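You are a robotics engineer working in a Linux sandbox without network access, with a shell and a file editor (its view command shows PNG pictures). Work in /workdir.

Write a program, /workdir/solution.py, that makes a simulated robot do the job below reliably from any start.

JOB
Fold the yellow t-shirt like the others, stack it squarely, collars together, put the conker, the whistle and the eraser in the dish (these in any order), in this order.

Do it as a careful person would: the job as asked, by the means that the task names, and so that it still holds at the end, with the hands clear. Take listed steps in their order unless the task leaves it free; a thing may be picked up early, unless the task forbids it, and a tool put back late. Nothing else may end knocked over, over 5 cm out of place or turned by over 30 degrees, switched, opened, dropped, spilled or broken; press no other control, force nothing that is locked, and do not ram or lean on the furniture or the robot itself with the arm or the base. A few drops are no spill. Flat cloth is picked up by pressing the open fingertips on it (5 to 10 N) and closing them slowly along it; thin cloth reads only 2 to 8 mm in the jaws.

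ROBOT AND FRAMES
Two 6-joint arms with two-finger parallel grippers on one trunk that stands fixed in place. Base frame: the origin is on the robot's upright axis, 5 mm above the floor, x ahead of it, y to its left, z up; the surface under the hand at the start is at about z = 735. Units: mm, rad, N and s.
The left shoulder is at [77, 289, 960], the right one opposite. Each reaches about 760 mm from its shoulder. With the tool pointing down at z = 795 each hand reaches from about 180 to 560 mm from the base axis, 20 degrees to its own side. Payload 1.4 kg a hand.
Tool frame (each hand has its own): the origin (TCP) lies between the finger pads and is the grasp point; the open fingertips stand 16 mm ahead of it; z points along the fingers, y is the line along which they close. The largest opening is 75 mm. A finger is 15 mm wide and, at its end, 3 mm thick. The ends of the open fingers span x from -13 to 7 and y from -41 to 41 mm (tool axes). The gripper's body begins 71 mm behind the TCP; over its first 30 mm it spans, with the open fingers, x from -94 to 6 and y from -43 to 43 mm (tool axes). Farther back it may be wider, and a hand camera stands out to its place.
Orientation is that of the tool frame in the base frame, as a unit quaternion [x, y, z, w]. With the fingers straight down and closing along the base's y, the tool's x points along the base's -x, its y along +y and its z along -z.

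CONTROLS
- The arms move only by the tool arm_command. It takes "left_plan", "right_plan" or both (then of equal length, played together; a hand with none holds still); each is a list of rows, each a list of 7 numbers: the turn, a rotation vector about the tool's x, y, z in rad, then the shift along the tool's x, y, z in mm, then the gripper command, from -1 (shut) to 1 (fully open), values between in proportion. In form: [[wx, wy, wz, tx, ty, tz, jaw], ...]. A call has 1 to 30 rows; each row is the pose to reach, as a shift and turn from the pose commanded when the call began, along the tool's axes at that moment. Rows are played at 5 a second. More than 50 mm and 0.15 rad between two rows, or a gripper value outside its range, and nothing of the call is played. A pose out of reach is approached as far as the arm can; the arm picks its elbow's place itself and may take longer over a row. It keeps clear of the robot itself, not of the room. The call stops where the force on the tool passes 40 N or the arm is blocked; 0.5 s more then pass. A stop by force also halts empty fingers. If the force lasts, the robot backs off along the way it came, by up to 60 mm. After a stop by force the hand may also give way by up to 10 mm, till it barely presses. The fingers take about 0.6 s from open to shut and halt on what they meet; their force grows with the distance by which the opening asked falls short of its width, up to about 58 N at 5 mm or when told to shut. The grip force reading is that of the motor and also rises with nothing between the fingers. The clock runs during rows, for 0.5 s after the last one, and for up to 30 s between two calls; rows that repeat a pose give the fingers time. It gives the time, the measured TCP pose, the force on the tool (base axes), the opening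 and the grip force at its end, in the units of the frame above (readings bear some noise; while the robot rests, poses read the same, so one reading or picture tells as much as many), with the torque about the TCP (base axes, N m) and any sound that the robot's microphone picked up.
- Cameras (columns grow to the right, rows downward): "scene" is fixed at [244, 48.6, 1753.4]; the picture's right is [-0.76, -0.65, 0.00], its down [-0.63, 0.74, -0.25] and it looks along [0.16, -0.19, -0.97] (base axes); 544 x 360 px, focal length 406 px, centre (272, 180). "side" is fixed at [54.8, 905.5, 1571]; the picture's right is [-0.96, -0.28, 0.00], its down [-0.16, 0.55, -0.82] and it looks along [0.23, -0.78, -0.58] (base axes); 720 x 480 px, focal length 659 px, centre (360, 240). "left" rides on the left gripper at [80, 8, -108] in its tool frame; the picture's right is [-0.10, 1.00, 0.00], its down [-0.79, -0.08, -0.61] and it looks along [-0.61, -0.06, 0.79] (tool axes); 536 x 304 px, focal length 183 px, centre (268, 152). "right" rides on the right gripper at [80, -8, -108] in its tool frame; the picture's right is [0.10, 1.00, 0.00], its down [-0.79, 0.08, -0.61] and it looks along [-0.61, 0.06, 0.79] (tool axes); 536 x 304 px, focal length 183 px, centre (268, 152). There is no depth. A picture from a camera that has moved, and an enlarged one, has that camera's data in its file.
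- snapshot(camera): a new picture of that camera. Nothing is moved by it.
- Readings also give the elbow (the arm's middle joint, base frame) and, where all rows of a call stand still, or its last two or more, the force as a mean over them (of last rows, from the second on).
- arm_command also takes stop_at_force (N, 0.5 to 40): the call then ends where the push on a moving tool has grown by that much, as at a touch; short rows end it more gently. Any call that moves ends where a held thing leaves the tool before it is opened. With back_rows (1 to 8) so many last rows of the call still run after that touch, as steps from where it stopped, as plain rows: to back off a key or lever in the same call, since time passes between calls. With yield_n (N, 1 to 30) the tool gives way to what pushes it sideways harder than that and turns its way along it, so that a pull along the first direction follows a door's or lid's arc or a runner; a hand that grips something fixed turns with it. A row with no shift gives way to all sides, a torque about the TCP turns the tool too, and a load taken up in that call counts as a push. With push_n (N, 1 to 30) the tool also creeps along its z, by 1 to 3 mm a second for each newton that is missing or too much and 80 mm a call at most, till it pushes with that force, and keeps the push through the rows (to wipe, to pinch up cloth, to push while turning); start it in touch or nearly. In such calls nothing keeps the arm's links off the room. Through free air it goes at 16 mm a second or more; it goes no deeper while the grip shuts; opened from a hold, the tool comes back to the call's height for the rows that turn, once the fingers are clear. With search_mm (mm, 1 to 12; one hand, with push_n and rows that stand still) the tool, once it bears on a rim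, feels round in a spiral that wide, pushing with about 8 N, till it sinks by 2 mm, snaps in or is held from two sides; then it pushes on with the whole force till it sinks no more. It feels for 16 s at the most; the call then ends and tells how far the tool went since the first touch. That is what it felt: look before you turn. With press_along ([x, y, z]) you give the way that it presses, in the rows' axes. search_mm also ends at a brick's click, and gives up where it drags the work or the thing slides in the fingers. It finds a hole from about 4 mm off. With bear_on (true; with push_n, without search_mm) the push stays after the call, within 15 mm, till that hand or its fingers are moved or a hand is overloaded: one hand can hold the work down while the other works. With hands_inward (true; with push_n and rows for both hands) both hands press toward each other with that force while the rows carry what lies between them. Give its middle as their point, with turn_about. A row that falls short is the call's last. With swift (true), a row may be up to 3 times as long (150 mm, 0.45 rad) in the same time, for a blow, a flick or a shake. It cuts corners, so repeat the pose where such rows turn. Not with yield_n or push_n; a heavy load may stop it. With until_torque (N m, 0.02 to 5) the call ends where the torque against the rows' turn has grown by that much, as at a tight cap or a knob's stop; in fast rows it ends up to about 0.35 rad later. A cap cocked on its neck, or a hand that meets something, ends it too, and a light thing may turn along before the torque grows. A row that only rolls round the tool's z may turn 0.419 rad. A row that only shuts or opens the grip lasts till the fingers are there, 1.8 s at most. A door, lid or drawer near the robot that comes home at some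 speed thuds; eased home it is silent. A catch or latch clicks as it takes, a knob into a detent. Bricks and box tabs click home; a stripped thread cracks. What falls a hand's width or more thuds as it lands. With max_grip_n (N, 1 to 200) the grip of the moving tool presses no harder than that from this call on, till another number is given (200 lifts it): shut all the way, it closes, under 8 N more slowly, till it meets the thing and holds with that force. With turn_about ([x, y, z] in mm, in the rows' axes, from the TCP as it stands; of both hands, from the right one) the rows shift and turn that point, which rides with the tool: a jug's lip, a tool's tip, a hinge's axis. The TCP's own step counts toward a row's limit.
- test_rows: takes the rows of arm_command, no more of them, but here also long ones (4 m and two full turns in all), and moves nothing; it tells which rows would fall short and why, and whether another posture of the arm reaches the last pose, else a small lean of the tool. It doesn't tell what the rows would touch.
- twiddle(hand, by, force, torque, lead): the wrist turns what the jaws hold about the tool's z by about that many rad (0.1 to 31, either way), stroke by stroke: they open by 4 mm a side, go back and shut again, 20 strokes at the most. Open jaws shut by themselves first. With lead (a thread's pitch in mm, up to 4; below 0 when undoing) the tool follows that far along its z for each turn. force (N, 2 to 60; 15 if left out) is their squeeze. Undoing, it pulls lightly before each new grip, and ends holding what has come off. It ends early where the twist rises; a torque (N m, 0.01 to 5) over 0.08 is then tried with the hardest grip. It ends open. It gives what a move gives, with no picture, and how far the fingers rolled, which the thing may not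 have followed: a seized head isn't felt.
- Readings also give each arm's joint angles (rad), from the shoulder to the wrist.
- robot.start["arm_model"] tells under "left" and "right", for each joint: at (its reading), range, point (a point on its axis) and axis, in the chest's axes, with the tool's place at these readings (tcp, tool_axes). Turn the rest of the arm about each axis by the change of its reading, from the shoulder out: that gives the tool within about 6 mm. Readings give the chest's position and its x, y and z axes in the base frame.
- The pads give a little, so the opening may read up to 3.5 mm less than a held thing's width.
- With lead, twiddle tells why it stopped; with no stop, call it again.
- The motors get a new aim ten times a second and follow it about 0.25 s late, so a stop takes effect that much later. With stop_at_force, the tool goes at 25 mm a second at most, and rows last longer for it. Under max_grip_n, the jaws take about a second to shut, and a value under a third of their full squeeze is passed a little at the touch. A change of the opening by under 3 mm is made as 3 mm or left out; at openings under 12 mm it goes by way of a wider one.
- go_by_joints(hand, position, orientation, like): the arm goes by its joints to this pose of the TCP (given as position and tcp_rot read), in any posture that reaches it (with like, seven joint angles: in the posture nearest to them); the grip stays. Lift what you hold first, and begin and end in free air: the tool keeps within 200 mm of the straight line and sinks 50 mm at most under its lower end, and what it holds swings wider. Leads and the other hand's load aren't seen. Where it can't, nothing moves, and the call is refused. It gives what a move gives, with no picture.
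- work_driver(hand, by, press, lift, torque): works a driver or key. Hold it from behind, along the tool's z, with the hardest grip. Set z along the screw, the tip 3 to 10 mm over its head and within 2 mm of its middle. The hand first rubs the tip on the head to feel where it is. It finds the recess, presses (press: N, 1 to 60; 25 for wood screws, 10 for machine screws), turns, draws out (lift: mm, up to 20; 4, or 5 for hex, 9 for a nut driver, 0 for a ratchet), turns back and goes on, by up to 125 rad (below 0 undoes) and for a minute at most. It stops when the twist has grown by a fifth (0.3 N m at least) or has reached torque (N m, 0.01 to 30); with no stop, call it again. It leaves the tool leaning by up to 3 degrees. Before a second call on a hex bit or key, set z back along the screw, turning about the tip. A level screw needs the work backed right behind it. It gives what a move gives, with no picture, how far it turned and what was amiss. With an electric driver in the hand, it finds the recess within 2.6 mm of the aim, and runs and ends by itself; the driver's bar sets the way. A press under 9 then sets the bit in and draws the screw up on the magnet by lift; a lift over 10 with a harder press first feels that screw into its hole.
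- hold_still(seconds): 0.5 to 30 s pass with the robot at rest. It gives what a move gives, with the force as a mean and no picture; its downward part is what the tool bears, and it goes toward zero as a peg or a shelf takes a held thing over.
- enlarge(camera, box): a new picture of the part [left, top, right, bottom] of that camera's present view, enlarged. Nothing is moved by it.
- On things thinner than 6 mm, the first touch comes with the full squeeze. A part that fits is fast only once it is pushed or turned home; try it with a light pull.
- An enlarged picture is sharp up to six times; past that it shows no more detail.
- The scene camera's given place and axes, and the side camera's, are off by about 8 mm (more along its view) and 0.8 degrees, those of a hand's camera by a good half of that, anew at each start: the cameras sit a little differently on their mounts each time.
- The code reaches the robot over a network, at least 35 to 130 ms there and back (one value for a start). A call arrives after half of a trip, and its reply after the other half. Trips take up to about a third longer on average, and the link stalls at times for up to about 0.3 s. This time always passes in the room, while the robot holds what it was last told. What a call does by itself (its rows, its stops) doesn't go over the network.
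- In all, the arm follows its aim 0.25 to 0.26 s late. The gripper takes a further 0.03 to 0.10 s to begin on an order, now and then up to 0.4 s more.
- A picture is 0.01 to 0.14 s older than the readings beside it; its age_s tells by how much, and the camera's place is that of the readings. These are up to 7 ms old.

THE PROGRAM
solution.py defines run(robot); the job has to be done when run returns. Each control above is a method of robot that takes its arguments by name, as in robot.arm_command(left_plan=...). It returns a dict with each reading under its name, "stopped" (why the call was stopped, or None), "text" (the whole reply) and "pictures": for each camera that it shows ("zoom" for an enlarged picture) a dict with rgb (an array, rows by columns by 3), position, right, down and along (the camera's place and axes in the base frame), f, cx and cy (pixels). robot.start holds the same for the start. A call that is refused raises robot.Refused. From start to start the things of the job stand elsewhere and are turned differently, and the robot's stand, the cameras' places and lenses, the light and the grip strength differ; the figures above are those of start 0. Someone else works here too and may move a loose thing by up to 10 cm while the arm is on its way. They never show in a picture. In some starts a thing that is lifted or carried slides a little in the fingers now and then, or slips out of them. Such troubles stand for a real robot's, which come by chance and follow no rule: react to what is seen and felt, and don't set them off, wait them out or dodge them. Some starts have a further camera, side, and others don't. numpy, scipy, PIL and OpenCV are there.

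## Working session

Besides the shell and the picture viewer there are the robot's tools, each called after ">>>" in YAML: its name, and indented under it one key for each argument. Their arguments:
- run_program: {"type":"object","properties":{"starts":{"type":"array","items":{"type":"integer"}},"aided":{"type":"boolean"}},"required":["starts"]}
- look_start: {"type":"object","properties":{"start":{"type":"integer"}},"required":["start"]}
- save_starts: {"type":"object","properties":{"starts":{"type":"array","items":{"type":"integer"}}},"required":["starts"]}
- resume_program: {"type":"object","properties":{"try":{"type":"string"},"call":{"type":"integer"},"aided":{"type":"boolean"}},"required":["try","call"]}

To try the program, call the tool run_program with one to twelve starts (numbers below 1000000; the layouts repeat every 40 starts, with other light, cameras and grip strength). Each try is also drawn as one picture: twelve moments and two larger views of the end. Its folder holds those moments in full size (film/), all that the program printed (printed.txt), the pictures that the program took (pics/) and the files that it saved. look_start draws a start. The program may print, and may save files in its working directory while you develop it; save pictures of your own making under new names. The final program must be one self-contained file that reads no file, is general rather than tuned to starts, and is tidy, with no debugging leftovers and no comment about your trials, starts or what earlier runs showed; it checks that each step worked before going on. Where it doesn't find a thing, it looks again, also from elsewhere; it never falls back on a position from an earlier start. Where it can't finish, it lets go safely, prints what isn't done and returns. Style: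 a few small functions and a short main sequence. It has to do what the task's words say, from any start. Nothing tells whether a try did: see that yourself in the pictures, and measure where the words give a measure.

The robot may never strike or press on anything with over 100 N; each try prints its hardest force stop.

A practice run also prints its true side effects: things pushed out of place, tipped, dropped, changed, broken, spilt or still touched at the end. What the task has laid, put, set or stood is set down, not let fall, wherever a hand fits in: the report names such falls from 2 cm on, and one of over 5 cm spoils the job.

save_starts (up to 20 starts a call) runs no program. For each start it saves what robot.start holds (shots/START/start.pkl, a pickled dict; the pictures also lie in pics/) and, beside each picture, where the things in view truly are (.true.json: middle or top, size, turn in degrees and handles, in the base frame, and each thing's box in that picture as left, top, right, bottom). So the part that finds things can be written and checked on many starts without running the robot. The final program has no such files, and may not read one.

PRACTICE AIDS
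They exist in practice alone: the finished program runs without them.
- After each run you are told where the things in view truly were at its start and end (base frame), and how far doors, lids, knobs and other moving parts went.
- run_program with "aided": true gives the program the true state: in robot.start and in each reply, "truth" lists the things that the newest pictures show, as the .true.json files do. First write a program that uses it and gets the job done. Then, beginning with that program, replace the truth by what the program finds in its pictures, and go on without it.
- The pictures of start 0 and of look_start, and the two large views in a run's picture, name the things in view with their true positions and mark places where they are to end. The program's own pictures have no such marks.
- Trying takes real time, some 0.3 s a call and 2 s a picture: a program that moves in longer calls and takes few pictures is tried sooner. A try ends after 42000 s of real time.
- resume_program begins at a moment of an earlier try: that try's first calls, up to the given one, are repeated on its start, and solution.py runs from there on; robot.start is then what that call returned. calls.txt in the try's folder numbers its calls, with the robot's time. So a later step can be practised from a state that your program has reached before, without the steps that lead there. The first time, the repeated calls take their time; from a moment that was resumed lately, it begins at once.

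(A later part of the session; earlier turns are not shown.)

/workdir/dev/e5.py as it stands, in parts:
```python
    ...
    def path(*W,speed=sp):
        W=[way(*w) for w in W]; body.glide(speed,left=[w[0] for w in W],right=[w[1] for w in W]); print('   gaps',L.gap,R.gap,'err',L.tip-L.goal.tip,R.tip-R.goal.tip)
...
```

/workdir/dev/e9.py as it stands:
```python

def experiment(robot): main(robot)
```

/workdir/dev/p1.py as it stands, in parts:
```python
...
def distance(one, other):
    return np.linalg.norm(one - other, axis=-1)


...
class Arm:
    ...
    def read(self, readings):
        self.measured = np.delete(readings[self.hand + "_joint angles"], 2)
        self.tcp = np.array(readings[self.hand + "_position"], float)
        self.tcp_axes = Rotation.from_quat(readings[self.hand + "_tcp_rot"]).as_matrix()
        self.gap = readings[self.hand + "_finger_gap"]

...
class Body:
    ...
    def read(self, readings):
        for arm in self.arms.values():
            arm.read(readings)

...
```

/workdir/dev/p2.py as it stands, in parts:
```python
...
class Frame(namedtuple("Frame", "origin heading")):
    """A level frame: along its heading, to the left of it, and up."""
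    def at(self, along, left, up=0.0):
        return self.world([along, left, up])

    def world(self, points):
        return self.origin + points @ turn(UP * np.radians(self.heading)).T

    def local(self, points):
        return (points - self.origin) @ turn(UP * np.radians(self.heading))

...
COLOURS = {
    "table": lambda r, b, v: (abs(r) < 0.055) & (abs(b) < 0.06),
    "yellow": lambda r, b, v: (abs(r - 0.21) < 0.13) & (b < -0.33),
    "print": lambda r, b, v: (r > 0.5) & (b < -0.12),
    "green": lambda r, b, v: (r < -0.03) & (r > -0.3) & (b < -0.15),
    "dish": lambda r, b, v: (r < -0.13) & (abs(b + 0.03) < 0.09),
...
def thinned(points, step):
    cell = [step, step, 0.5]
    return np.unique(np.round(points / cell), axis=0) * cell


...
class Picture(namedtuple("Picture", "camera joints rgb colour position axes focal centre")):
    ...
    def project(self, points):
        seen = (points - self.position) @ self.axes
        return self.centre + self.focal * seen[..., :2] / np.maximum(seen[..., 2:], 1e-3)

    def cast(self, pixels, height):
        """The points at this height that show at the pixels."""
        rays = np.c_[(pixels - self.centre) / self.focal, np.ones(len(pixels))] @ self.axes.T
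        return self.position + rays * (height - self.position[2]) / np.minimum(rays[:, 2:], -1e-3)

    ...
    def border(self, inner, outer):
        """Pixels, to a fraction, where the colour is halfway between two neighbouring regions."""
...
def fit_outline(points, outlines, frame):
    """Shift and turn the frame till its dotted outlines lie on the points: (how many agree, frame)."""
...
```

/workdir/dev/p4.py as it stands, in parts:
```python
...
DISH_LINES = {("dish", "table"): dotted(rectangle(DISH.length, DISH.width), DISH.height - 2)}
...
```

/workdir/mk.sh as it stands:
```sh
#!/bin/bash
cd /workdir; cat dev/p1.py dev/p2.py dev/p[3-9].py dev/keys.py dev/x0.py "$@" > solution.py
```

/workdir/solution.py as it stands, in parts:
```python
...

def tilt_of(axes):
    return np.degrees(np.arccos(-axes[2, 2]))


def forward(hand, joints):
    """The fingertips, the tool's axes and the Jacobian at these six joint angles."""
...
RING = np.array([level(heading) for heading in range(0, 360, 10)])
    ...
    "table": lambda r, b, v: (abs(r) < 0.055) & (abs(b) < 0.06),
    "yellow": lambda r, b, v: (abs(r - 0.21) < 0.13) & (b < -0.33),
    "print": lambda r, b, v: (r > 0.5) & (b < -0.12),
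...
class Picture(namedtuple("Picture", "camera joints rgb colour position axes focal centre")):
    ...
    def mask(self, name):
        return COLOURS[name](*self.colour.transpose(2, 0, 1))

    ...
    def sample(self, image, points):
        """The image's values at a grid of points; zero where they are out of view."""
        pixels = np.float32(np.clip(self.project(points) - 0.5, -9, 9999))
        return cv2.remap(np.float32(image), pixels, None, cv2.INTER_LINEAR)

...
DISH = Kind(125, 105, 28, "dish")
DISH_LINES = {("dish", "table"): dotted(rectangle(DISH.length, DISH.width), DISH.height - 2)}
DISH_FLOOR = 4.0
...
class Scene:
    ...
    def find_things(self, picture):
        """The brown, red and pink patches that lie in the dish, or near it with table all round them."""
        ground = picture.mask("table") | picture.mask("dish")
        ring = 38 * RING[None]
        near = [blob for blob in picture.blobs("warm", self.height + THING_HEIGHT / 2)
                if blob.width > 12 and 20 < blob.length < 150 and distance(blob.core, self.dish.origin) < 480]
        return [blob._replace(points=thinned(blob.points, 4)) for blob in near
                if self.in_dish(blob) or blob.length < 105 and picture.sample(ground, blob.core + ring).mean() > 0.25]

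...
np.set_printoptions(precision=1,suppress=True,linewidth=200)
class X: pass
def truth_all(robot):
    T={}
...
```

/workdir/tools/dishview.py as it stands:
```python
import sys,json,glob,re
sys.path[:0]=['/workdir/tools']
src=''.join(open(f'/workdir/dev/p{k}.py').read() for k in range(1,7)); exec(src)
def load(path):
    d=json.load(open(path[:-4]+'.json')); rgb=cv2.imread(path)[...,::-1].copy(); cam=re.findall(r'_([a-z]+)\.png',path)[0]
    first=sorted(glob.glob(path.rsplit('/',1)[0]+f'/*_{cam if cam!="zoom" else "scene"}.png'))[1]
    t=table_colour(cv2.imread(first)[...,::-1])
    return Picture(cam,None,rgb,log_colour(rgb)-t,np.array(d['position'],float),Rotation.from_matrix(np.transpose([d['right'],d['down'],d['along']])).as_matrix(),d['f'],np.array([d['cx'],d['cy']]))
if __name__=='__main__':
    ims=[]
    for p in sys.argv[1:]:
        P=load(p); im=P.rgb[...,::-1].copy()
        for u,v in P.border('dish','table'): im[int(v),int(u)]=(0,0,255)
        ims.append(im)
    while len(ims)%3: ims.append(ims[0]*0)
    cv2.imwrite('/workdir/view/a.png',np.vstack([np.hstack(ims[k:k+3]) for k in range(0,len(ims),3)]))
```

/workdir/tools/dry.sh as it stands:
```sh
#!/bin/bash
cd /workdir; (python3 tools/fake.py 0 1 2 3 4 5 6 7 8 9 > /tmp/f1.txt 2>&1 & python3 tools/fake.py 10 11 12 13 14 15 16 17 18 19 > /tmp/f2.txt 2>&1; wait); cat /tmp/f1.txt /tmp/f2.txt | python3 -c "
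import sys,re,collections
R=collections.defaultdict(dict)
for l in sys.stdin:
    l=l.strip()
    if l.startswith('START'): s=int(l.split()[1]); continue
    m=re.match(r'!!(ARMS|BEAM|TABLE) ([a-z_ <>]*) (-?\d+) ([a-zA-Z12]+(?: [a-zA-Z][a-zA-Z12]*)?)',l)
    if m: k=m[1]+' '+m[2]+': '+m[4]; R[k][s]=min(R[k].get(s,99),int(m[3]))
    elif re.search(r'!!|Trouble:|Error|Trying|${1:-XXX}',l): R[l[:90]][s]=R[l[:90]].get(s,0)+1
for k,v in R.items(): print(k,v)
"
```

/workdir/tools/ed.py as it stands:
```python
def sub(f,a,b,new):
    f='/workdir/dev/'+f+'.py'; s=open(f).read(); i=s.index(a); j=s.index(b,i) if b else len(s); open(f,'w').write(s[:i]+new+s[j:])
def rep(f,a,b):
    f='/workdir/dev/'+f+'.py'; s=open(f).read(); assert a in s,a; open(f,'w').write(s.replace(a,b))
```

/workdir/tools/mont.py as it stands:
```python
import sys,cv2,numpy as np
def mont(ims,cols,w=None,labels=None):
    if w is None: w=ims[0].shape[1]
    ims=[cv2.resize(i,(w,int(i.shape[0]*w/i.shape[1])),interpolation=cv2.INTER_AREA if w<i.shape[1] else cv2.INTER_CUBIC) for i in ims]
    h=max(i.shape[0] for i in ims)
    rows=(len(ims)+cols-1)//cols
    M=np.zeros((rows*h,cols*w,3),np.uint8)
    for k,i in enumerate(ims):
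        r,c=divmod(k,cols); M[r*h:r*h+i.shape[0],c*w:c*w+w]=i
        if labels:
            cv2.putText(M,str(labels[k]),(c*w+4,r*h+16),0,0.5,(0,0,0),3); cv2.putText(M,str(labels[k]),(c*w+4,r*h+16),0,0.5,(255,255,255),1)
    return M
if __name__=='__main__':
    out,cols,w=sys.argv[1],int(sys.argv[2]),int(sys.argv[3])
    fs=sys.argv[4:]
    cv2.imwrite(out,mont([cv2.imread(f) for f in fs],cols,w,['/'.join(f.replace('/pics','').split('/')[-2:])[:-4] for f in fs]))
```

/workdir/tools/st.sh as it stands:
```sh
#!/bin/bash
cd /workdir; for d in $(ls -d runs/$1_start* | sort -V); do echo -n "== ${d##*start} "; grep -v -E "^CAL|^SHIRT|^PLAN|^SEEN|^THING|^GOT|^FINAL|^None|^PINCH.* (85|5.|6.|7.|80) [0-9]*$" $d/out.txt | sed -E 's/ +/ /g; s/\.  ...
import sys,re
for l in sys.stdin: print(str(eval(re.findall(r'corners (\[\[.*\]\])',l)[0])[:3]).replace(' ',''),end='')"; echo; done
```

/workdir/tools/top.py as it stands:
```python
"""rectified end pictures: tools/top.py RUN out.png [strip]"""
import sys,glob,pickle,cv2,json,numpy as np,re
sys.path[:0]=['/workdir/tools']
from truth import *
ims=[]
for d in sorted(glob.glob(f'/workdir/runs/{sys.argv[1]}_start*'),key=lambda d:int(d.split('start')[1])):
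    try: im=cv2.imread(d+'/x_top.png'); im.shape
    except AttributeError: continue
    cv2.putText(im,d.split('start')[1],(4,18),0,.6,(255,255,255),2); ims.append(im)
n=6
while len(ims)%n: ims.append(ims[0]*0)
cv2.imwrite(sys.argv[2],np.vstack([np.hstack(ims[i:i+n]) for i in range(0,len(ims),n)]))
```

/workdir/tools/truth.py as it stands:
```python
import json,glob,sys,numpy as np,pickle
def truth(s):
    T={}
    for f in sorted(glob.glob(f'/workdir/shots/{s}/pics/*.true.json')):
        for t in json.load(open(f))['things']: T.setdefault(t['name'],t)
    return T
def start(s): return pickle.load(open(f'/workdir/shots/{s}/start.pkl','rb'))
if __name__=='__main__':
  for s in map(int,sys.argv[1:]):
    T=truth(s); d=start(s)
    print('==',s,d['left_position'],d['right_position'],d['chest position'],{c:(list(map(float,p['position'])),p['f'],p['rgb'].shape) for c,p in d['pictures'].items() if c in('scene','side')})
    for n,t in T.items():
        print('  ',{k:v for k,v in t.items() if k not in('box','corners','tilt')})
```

```bash
cd /workdir; tools/st.sh 027; grep -h FINAL runs/027*/out.txt; python3 tools/top.py 027 view/a.png
```

```text
== 125 HOLD 3.5 3.5|Pl 7.1 0 32|Pr 4.8 87 31|HOLD 4.3 4.6|top 108 [[441,155,1],[389,-133,-20],[404,-145,11]]
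== 133 HOLD 3.4 3.1|Pl 6.2 0 32|Pr 4.5 87 31|HOLD 4.2 3.6|top 94 [[430,159,1],[427,-164,-9],[348,-172,-81]]
== 136 HOLD 3.6 2.6|Pl 5.9 0 32|Pr 3.6 87 31|HOLD 4.6 3.3|Trying again,as a small thing is no longer where it was|top 103 [[430,153,2],[416,-152,-8],[353,-167,-53]]
== 164 HOLD 3.5 3.1|Pl 5.2 0 32|HOLD 4.5 4.2|top 96 [[439,166,-2],[450,-154,-2],[390,-107,19]]
== 172 HOLD 3.5 3.5|Pl 6 0 32|Pr 6.3 87 31|HOLD 3.9 5.6|top 97 [[441,161,3],[423,-164,11],[416,-127,13]]
== 174 HOLD 3.6 3|Pl 4.8 0 32|Pr 4.8 87 31|HOLD 4 4.2|top 97 [[438,144,1],[434,-172,1],[407,-115,29]]
== 201 HOLD 3.7 2.6|Pl 4.4 0 32|Pr 3.6 87 31|HOLD 3.7 3.6|top 104 [[449,165,2],[450,-119,-39],[387,-127,0]]
== 212 HOLD 3.1 3.1|Pl 4.8 0 32|Pr 4.1 87 31|HOLD 3.7 4.1|Trying again,as the fingers missed a small thing|top 102 [[443,158,2],[433,-159,6],[411,-142,16]]
== 213 HOLD 3.5 3.1|Pl 5 0 32|Pr 4.1 87 31|HOLD 4 3.9|top 99 [[424,161,5],[412,-127,5],[343,-150,-99]]
== 214 HOLD 3.4 2.9|Pl 5.7 0 32|Pr 5.5 87 31|HOLD 3.1 5.2|top 97 [[437,148,3],[411,-173,1],[408,-136,13]]
== 217 HOLD 3.1 2.8|Pl 4.8 0 32|Pr 4.5 87 31|HOLD 3.9 4.2|top 95 [[424,158,1],[418,-158,3],[402,-145,21]]
== 218 HOLD 3.4 2.9|Pl 5 0 32|Pr 4.6 87 31|HOLD 4.5 4.3|top 95 [[428,159,1],[420,-165,4],[421,-115,16]]
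FINAL [-102. -106.] [123.  91.] [226. 197.]
FINAL [-108.  -86.] [117.  98.] [226. 184.]
FINAL [-117.  -95.] [109.  94.] [225. 188.]
FINAL [-109. -100.] [115.  96.] [224. 196.]
FINAL [-109.  -99.] [115.  96.] [223. 195.]
FINAL [-104.  -95.] [124.  91.] [227. 187.]
FINAL [-115.  -96.] [107.  93.] [222. 189.]
FINAL [-95. -99.] [119.  95.] [214. 194.]
FINAL [-105.  -93.] [115.  99.] [220. 192.]
FINAL [-108.  -96.] [119.  90.] [227. 186.]
FINAL [-105. -100.] [113.  94.] [218. 194.]
FINAL [-115.  -86.] [112. 101.] [227. 188.]
```

View /workdir/view/a.png

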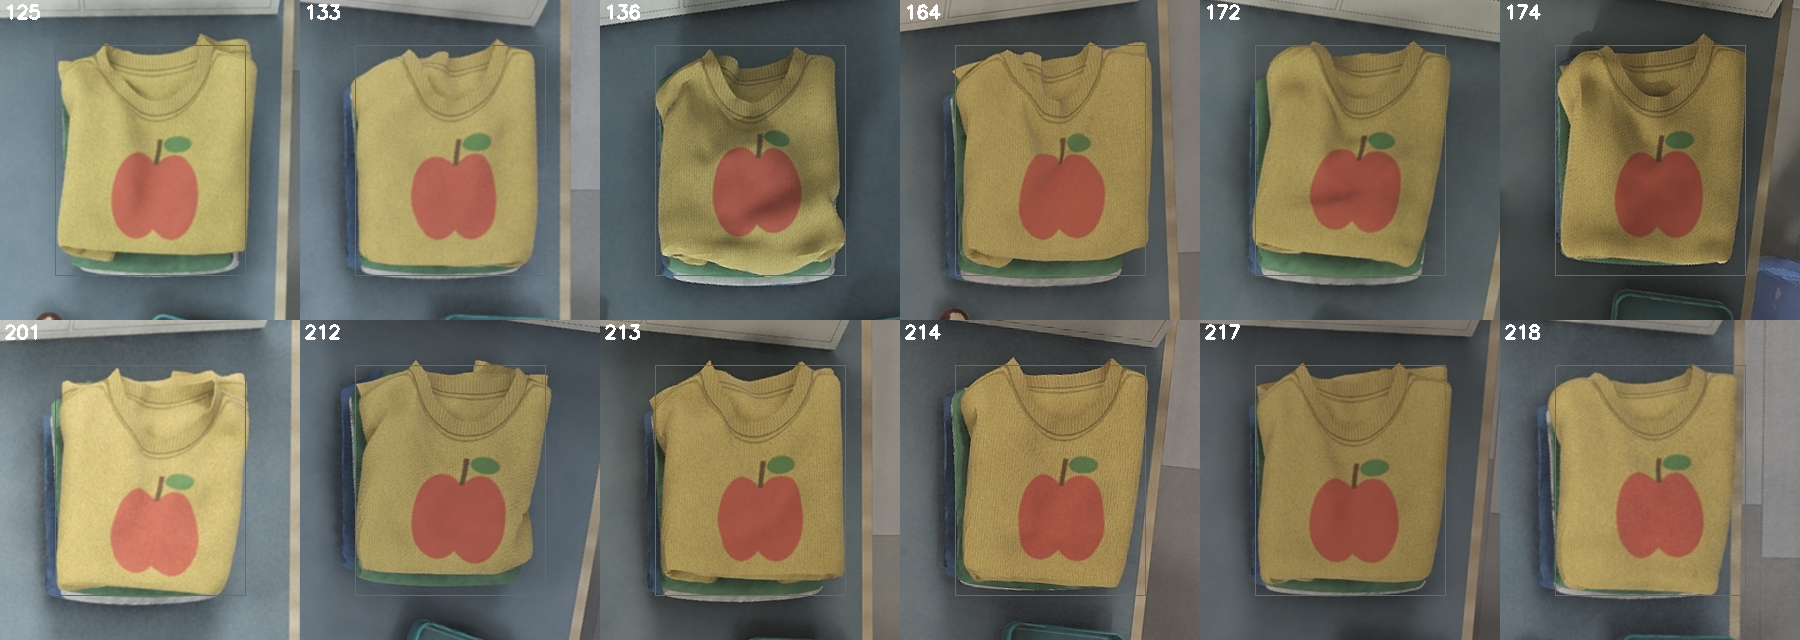

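```bash
cd /workdir; cat tools/corn.py; python3 tools/corn.py 027; python3 tools/corn.py 024
```

```text
"""true end corners of the shirt in the true top shirt's frame"""
import sys,glob,pickle,re,numpy as np
sys.path[:0]=['/workdir/tools']
from truth import *
EXTRA={2:dict(centre=[645,-206,799],yaw=-92)}
for d in sorted(glob.glob(f'/workdir/runs/{sys.argv[1]}_start*'),key=lambda d:int(d.split('start')[1])):
    n=int(d.split('start')[1])
    try: t=[t for t in pickle.load(open(d+('/pat.pkl' if glob.glob(d+'/pat.pkl') else '/end.pkl'),'rb')) if t['name']=='yellow t-shirt'][0]
    except Exception: continue
    g=None
    for f in glob.glob(f'/workdir/runs/*_start{n}/*.pkl')+glob.glob(f'/workdir/runs/*_start{n%40}/*.pkl'):
        try: g=g or next((t for t in pickle.load(open(f,'rb')) if t['name']=='folded green t-shirt'),None)
        except Exception: pass
    g=g or truth(n%40).get('folded green t-shirt') or EXTRA.get(n)
    if not g: print(n,'?'); continue
    a=np.radians(g['yaw']+90); R=np.array([[np.cos(a),-np.sin(a),0],[np.sin(a),np.cos(a),0],[0,0,1]]); o=np.array(g['centre'])+[0,0,10.5]
    L=lambda p:((np.array(p)-o)@R).round().astype(int).tolist()
    fin=re.findall('FINAL.*',open(d+'/out.txt').read())
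    print(n,str(L(t['corners'])).replace(' ',''),'neck',L(t['neck'])[:2],'mid',L(t['centre'])[:2],'top',round(t['top_z']-o[2]),t['lies_open'],re.sub(r'\.| (?= )','',fin[-1]) if fin else '')
print(g)
125 ?
133 [[-105,80,28],[-107,-76,10],[100,-85,18],[80,92,12]] neck [100, 0] mid [-8, 0] top 36 0.26 FINAL [-108 -86] [117 98] [226 184]
136 [[-93,-86,-6],[98,-84,-8],[71,89,-8],[-100,87,4]] neck [95, 3] mid [-16, 0] top 24 0.26 FINAL [-117 -95] [109 94] [225 188]
164 [[-100,86,18],[-89,-96,8],[114,-98,6],[90,94,0]] neck [93, 6] mid [-3, -7] top 32 0.27 FINAL [-109 -100] [115 96] [224 196]
172 [[-90,91,34],[-103,-68,22],[103,-96,22],[101,77,6]] neck [102, -11] mid [1, -1] top 42 0.25 FINAL [-109 -99] [115 96] [223 195]
174 [[-100,77,22],[-96,-84,10],[105,-94,14],[88,91,10]] neck [106, -1] mid [-1, -5] top 34 0.26 FINAL [-104 -95] [124 91] [227 187]
201 [[-115,-71,14],[99,-98,12],[99,83,8],[-109,90,28]] neck [87, -7] mid [-13, -1] top 52 0.27 FINAL [-115 -96] [107 93] [222 189]
212 [[-90,87,36],[-80,-80,26],[104,-100,12],[93,91,16]] neck [99, -16] mid [2, 0] top 48 0.25 FINAL [-95 -99] [119 95] [214 194]
213 [[-45,84,26],[-49,-94,24],[158,-88,22],[134,95,10]] neck [148, -4] mid [44, -3] top 46 0.25 FINAL [-105 -93] [115 99] [220 192]
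214 [[-91,82,32],[-108,-64,38],[99,-95,28],[90,81,12]] neck [103, -9] mid [-3, -3] top 46 0.25 FINAL [-108 -96] [119 90] [227 186]
217 [[-152,90,-2],[-147,-73,0],[59,-96,-10],[47,93,-18]] neck [47, 4] mid [-54, 1] top 16 0.27 FINAL [-105 -100] [113 94] [218 194]
218 [[-208,131,34],[-213,-14,36],[2,-35,30],[-13,146,28]] neck [-1, 54] mid [-110, 54] top 46 0.25 FINAL [-115 -86] [112 101] [227 188]
{'name': 'folded green t-shirt', 'centre': [578.0, -185.0, 788.0], 'size': [189.0, 229.0, 21.0], 'yaw': -83.0, 'tilt': 0, 'foot_top_z': [778.0, 799.0], 'box': [57, 155, 164, 222]}
124 [[-109,-89,22],[99,-101,8],[85,88,12],[-100,83,8]] neck [101, 5] mid [-9, -8] top 32 0.28 FINAL [-109 -101] [122 90] [231 191]
127 [[-111,79,16],[-104,-87,8],[105,-86,10],[75,93,-2]] neck [84, -8] mid [-15, -6] top 32 0.26 FINAL [-115 -94] [106 97] [221 191]
137 [[-140,91,-8],[-153,-66,0],[52,-90,-4],[33,82,-2]] neck [52, -1] mid [-57, 1] top 26 0.25 FINAL [-108 -92] [114 94] [222 185]
160 [[-104,-91,24],[105,-94,16],[86,99,16],[-103,87,26]] neck [95, -7] mid [-9, -3] top 40 0.27 FINAL [-109 -94] [110 108] [219 201]
162 ?
163 [[-104,87,4],[-99,-86,6],[93,-98,-8],[89,74,0]] neck [93, -8] mid [-12, -5] top 24 0.26 FINAL [-111 -97] [106 93] [217 190]
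165 ?
166 [[-109,81,20],[-100,-77,14],[93,-76,10],[78,88,22]] neck [89, 3] mid [-23, 0] top 46 0.25 FINAL [-118 -83] [105 96] [223 179]
168 ?
171 [[-111,82,12],[-110,-80,10],[94,-95,16],[82,72,20]] neck [88, 1] mid [-15, -4] top 32 0.26 FINAL [-118 -96] [106 94] [225 190]
173 [[-108,79,14],[-101,-96,16],[104,-90,18],[81,91,20]] neck [95, 8] mid [-10, -6] top 36 0.27 FINAL [-114 -95] [112 98] [226 192]
176 [[-102,-92,10],[103,-97,2],[82,86,6],[-106,74,20]] neck [103, -7] mid [-6, -8] top 32 0.27 FINAL [-107 -98] [121 94] [228 192]
{'name': 'folded green t-shirt', 'centre': [557.0, -189.0, 800.0], 'size': [189.0, 229.0, 21.0], 'yaw': -105.0, 'tilt': 0, 'foot_top_z': [789.0, 810.0], 'box': [101, 157, 188, 217]}
```

```bash
cd /workdir; cat dev/p[1-6].py > /tmp/s.py; python3 - <<'EOF'
import ast,re,collections
s=open('/tmp/s.py').read(); t=ast.parse(s)
names=[n.name for n in ast.walk(t) if isinstance(n,(ast.FunctionDef,ast.ClassDef))]+[n.id for n in ast.walk(t) if isinstance(n,ast.Name) and isinstance(n.ctx,ast.Store)]
print([n for n in set(names) if len(re.findall(r'\b'+n+r'\b',s))<2])
print(sorted(((n.end_lineno-n.lineno+1,n.name) for n in ast.walk(t) if isinstance(n,ast.FunctionDef)),reverse=True)[:8])
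EOF
grep -B3 -A3 Trying runs/027_start212/out.txt runs/027_start136/out.txt -h; python3 tools/mont.py view/a.png 6 300 runs/027_start*/x_dish_scene.png runs/027_start*/x_9end_side.png
```

```text
['run', 'tilt_of']
[(33, 'adjust'), (23, 'fold_across'), (22, 'run'), (22, 'fill_dish'), (20, 'register'), (19, 'plan_grasp'), (18, 'make_room'), (18, 'fold_onto_pile')]
SEEN dish r 4.1 [-5.  1.] 1
THING r [284. -15.] 49 26 [-4. -3.] h 11 -10
GOT 0.0 [ 2.  1. -0.]
Trying again, as the fingers missed a small thing
THING r [317.  25.] 48 26 [-3. -2.] h 14 0
GOT 19.0 [1. 2. 1.]
SEEN dish r 4.2 [-4.  4.] 0
--
THING r [333. -11.] 50 27 [-1.  1.] h -57 0
GOT 18.8 [ 0. -2.  2.]
SEEN dish r 3.6 [-9.  5.] 1
Trying again, as a small thing is no longer where it was
THING r [485.  84.] 55 23 [-1.  1.] h 7 30
GOT 19.5 [ 0.  1. -2.]
SEEN dish r 2.0 [-35.   2.] 3
```

View /workdir/view/a.png

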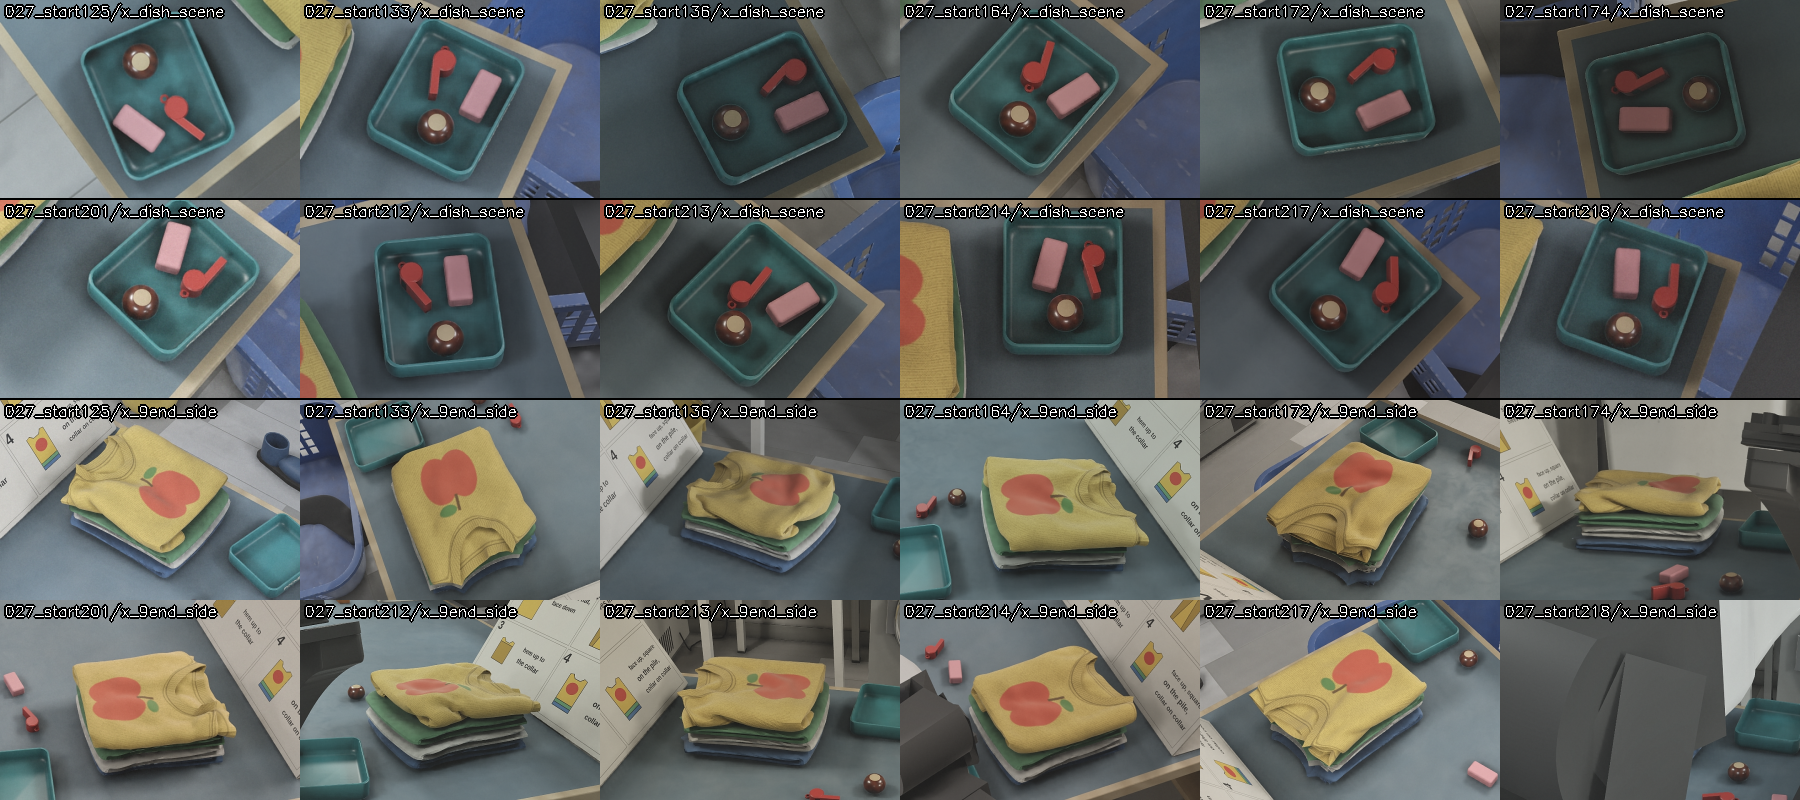

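```bash
cd /workdir; for r in 023 024 025 027; do grep -h "SEEN dish" runs/$r*/out.txt | sed -E 's/SEEN dish . //; s/[][]/ /g' | python3 -c "
import sys,numpy as np
a=np.array([list(map(float,l.split())) for l in sys.stdin if 'None' not in l]); d=np.hypot(a[:,1],a[:,2]); print(len(a),np.percentile(a[:,0],[0,10,50]),np.percentile(d,[50,90,100]).round(),a[(d>14)|(a[:,0]<2.4)].tolist())"; done; f=$(ls runs/027_start136/pics/*_right.png | tail -4 | sed -n '1p;4p'); python3 tools/dishview.py $f $(ls runs/027_start174/pics/*_right.png | tail -1)
```

```text
36 [1.3  2.25 2.8 ] [ 7. 11. 27.] [[1.8, -10.0, 2.0, -1.0], [1.3, 1.0, 2.0, 2.0], [2.2, 11.0, 2.0, 1.0], [2.1, -7.0, -0.0, -2.0], [2.3, 7.0, 3.0, 2.0], [2.5, 24.0, -13.0, 1.0]]
37 [1.5  1.86 2.7 ] [ 7. 16. 60.] [[1.9, -1.0, 2.0, 1.0], [1.5, -2.0, 3.0, 1.0], [1.7, -6.0, -17.0, -7.0], [2.0, 4.0, -11.0, -1.0], [1.6, -2.0, -15.0, -2.0], [2.9, -19.0, 2.0, 1.0], [2.8, 50.0, -34.0, -24.0], [2.4, 15.0, -9.0, -12.0], [1.8, -0.0, -2.0, -1.0], [2.1, -12.0, 7.0, -1.0]]
33 [1.6  2.44 3.1 ] [ 7. 11. 21.] [[3.1, 17.0, -12.0, 0.0], [1.6, -9.0, 2.0, 0.0], [2.3, 8.0, -6.0, -1.0], [1.8, 1.0, 3.0, -2.0], [2.9, 7.0, -15.0, 3.0]]
36 [1.6 2.4 3.4] [ 7. 10. 35.] [[1.6, -7.0, -4.0, -3.0], [2.0, -35.0, 2.0, 3.0], [2.1, 4.0, 8.0, -8.0]]
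```

View /workdir/view/a.png

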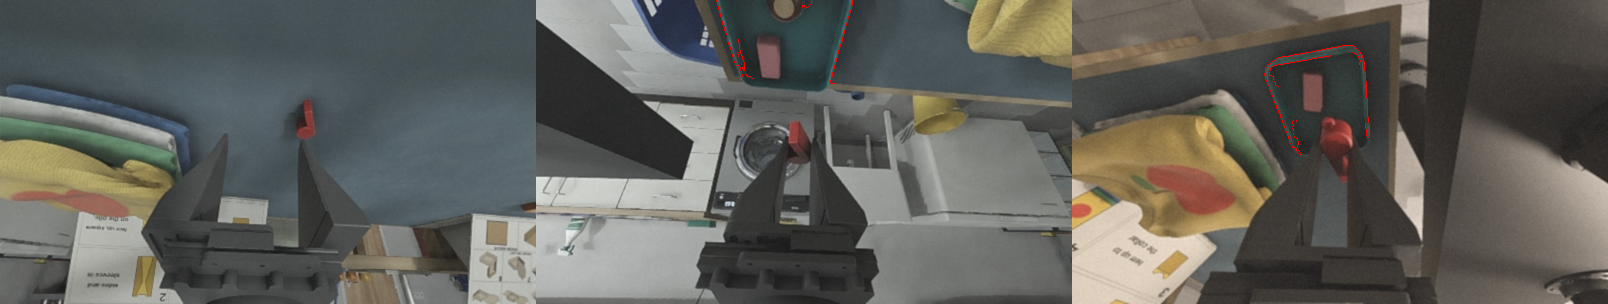

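```bash
cd /workdir; cat > tools/dfit.py <<'EOF'
import sys,glob,os,pickle,re; sys.argv=['x']; sys.path.insert(0,'/workdir/tools')
import dishview as m, numpy as np, cv2, json
from dishview import *
m.COLOURS['ground']=lambda r,b,v:m.COLOURS['table'](r,b,v)|(abs(r-0.1)<0.1)&(v>-0.1)
def reloc(pictures,lines,frame,k):
    points = np.vstack([picture.cast(picture.border(*colours), frame.origin[2] + dots[0, 2]) for picture in pictures for colours, dots in lines.items()])
    dots = frame.world(np.vstack(list(lines.values())))
    points = thinned(points[cKDTree(dots).query(points)[0] < 110], 3)
    a,f=max((fit_outline(points, list(lines.values()), Frame(frame.at(*shift), frame.heading)) for shift in product((0, -60, 60), repeat=2)), key=lambda fit: fit[0]*(1-k*(distance(fit[1].origin,frame.origin)>25)))
    return f,a*12/len(dots)
L2={('dish','ground'):DISH_LINES['dish','table']}
tiles=[];n=0;S=[]
for r in sorted(glob.glob('runs/02[3457]*')):
    T={t['name']:t for t in pickle.load(open(r+'/first.pkl','rb'))}; h=T['conker']['foot_top_z'][0]
    D=Frame(np.r_[T['finds dish']['top'][:2],h],T['finds dish']['yaw'])
    fs=sorted(glob.glob(r+'/pics/*.png'))
    for a,f,g in zip(fs,fs[1:],fs[2:]):
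        if not('right' in f and 'right' in a and 'scene' in g and int(os.path.basename(f)[:3])>50): continue
        P=load(f)
        if distance((P.position+P.axes@[0,0,140])[:2],D.origin[:2])>110: continue
        n+=1; F=[reloc([P],DISH_LINES,D,0),reloc([P],L2,D,0),reloc([P],L2,D,.2)]; S.append([x[1] for x in F])
        if max(distance(F[0][0].origin,F[1][0].origin),distance(F[2][0].origin,F[1][0].origin))>5:
            print(f,[(D.local(x.origin)[:2].round().tolist(),round(float(s),1)) for x,s in F]); im=P.rgb[...,::-1].copy()
            for u,v in P.border('dish','ground'): im[int(v),int(u)]=(255,255,255)
            for (x,_),c in zip(F,[(0,0,255),(255,0,0),(0,255,0)]): cv2.polylines(im,[np.int32(np.clip(P.project(x.world(L2['dish','ground'])),-999,999))],True,c)
            tiles.append(im[:,100:436])
print(n,np.percentile(S,[0,10,50],axis=0))
while len(tiles)%5: tiles.append(tiles[0]*0)
cv2.imwrite('view/a.png',np.vstack([np.hstack(tiles[k:k+5]) for k in range(0,len(tiles),5)]))
EOF
python3 tools/dfit.py
```

```text
runs/023_start126/pics/207_right.png [([-29.0, 3.0], 1.8), ([-29.0, 3.0], 1.8), ([-16.0, -13.0], 1.6)]
runs/023_start130/pics/214_right.png [([3.0, -4.0], 2.9), ([12.0, -5.0], 2.9), ([12.0, -5.0], 2.9)]
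runs/023_start59/pics/225_right.png [([26.0, -3.0], 2.8), ([26.0, 2.0], 3.2), ([26.0, 2.0], 3.2)]
runs/024_start124/pics/186_right.png [([-13.0, 4.0], 2.2), ([-8.0, 3.0], 3.1), ([-8.0, 3.0], 3.1)]
runs/024_start124/pics/216_right.png [([-14.0, -1.0], 2.3), ([6.0, -1.0], 2.6), ([6.0, -1.0], 2.6)]
runs/024_start162/pics/152_right.png [([-5.0, -9.0], 1.8), ([-1.0, -4.0], 2.8), ([-1.0, -4.0], 2.8)]
runs/024_start166/pics/278_right.png [([31.0, -27.0], 2.3), ([29.0, -26.0], 1.9), ([-18.0, 1.0], 1.5)]
runs/024_start168/pics/168_right.png [([3.0, -10.0], 2.7), ([9.0, -9.0], 3.4), ([9.0, -9.0], 3.4)]
runs/024_start176/pics/163_right.png [([5.0, -6.0], 2.5), ([-2.0, -6.0], 2.7), ([-2.0, -6.0], 2.7)]
runs/025_start179/pics/181_right.png [([12.0, 1.0], 3.5), ([12.0, -4.0], 3.7), ([12.0, -4.0], 3.7)]
runs/027_start133/pics/164_right.png [([0.0, 13.0], 1.6), ([-8.0, 14.0], 2.9), ([-8.0, 14.0], 2.9)]
runs/027_start136/pics/190_right.png [([44.0, -6.0], 2.2), ([18.0, -8.0], 3.2), ([18.0, -8.0], 3.2)]
133 [[1.29310345 1.55172414 1.52586207]
 [2.17241379 2.64310345 2.64310345]
 [3.02586207 3.36206897 3.36206897]]
```

View /workdir/view/a.png

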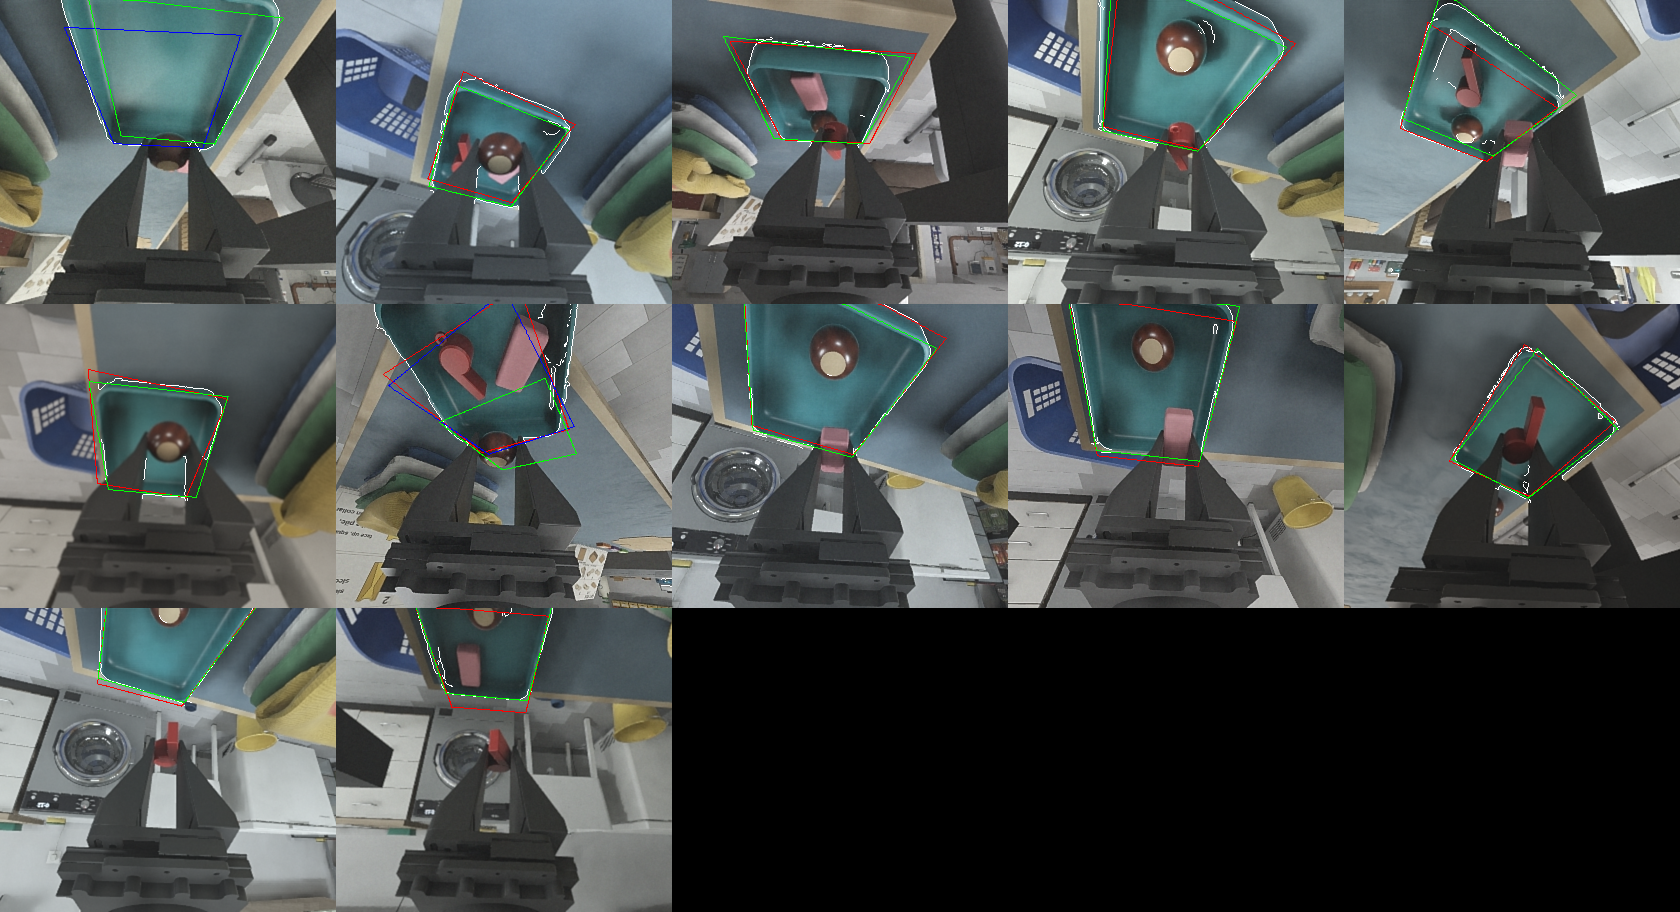

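```bash
cd /workdir; python3 - <<'EOF'
import sys; sys.path.insert(0,'tools')
from ed import *
rep('p2','''    "yellow": lambda''','''    "ground": lambda r, b, v: COLOURS["table"](r, b, v) | (abs(r - 0.1) < 0.1) & (v > -0.1),
    "yellow": lambda''')
rep('p4','{("dish", "table"):','{("dish", "ground"):')
rep('p4','''        ground = picture.mask("table") | picture.mask("dish")
        ring = 38 * RING[None]
''','''        bare, ring = picture.mask("table") | picture.mask("dish"), 38 * RING[None]
''')
rep('p4','picture.sample(ground,','picture.sample(bare,')
rep('p1','''def tilt_of(axes):
    return np.degrees(np.arccos(-axes[2, 2]))


''','')
rep('x0','class X: pass','class X: pass\ndef tilt_of(axes): return np.degrees(np.arccos(-axes[2, 2]))')
EOF
./mk.sh dev/e9.py; tools/dry.sh "Not done"; cat dev/p[1-6].py > solution.py; awk 'length>120' solution.py; python3 -c "import solution"; md5sum solution.py
```

```text
65de94d8906031b46c3d7b2002b6763b  solution.py
```

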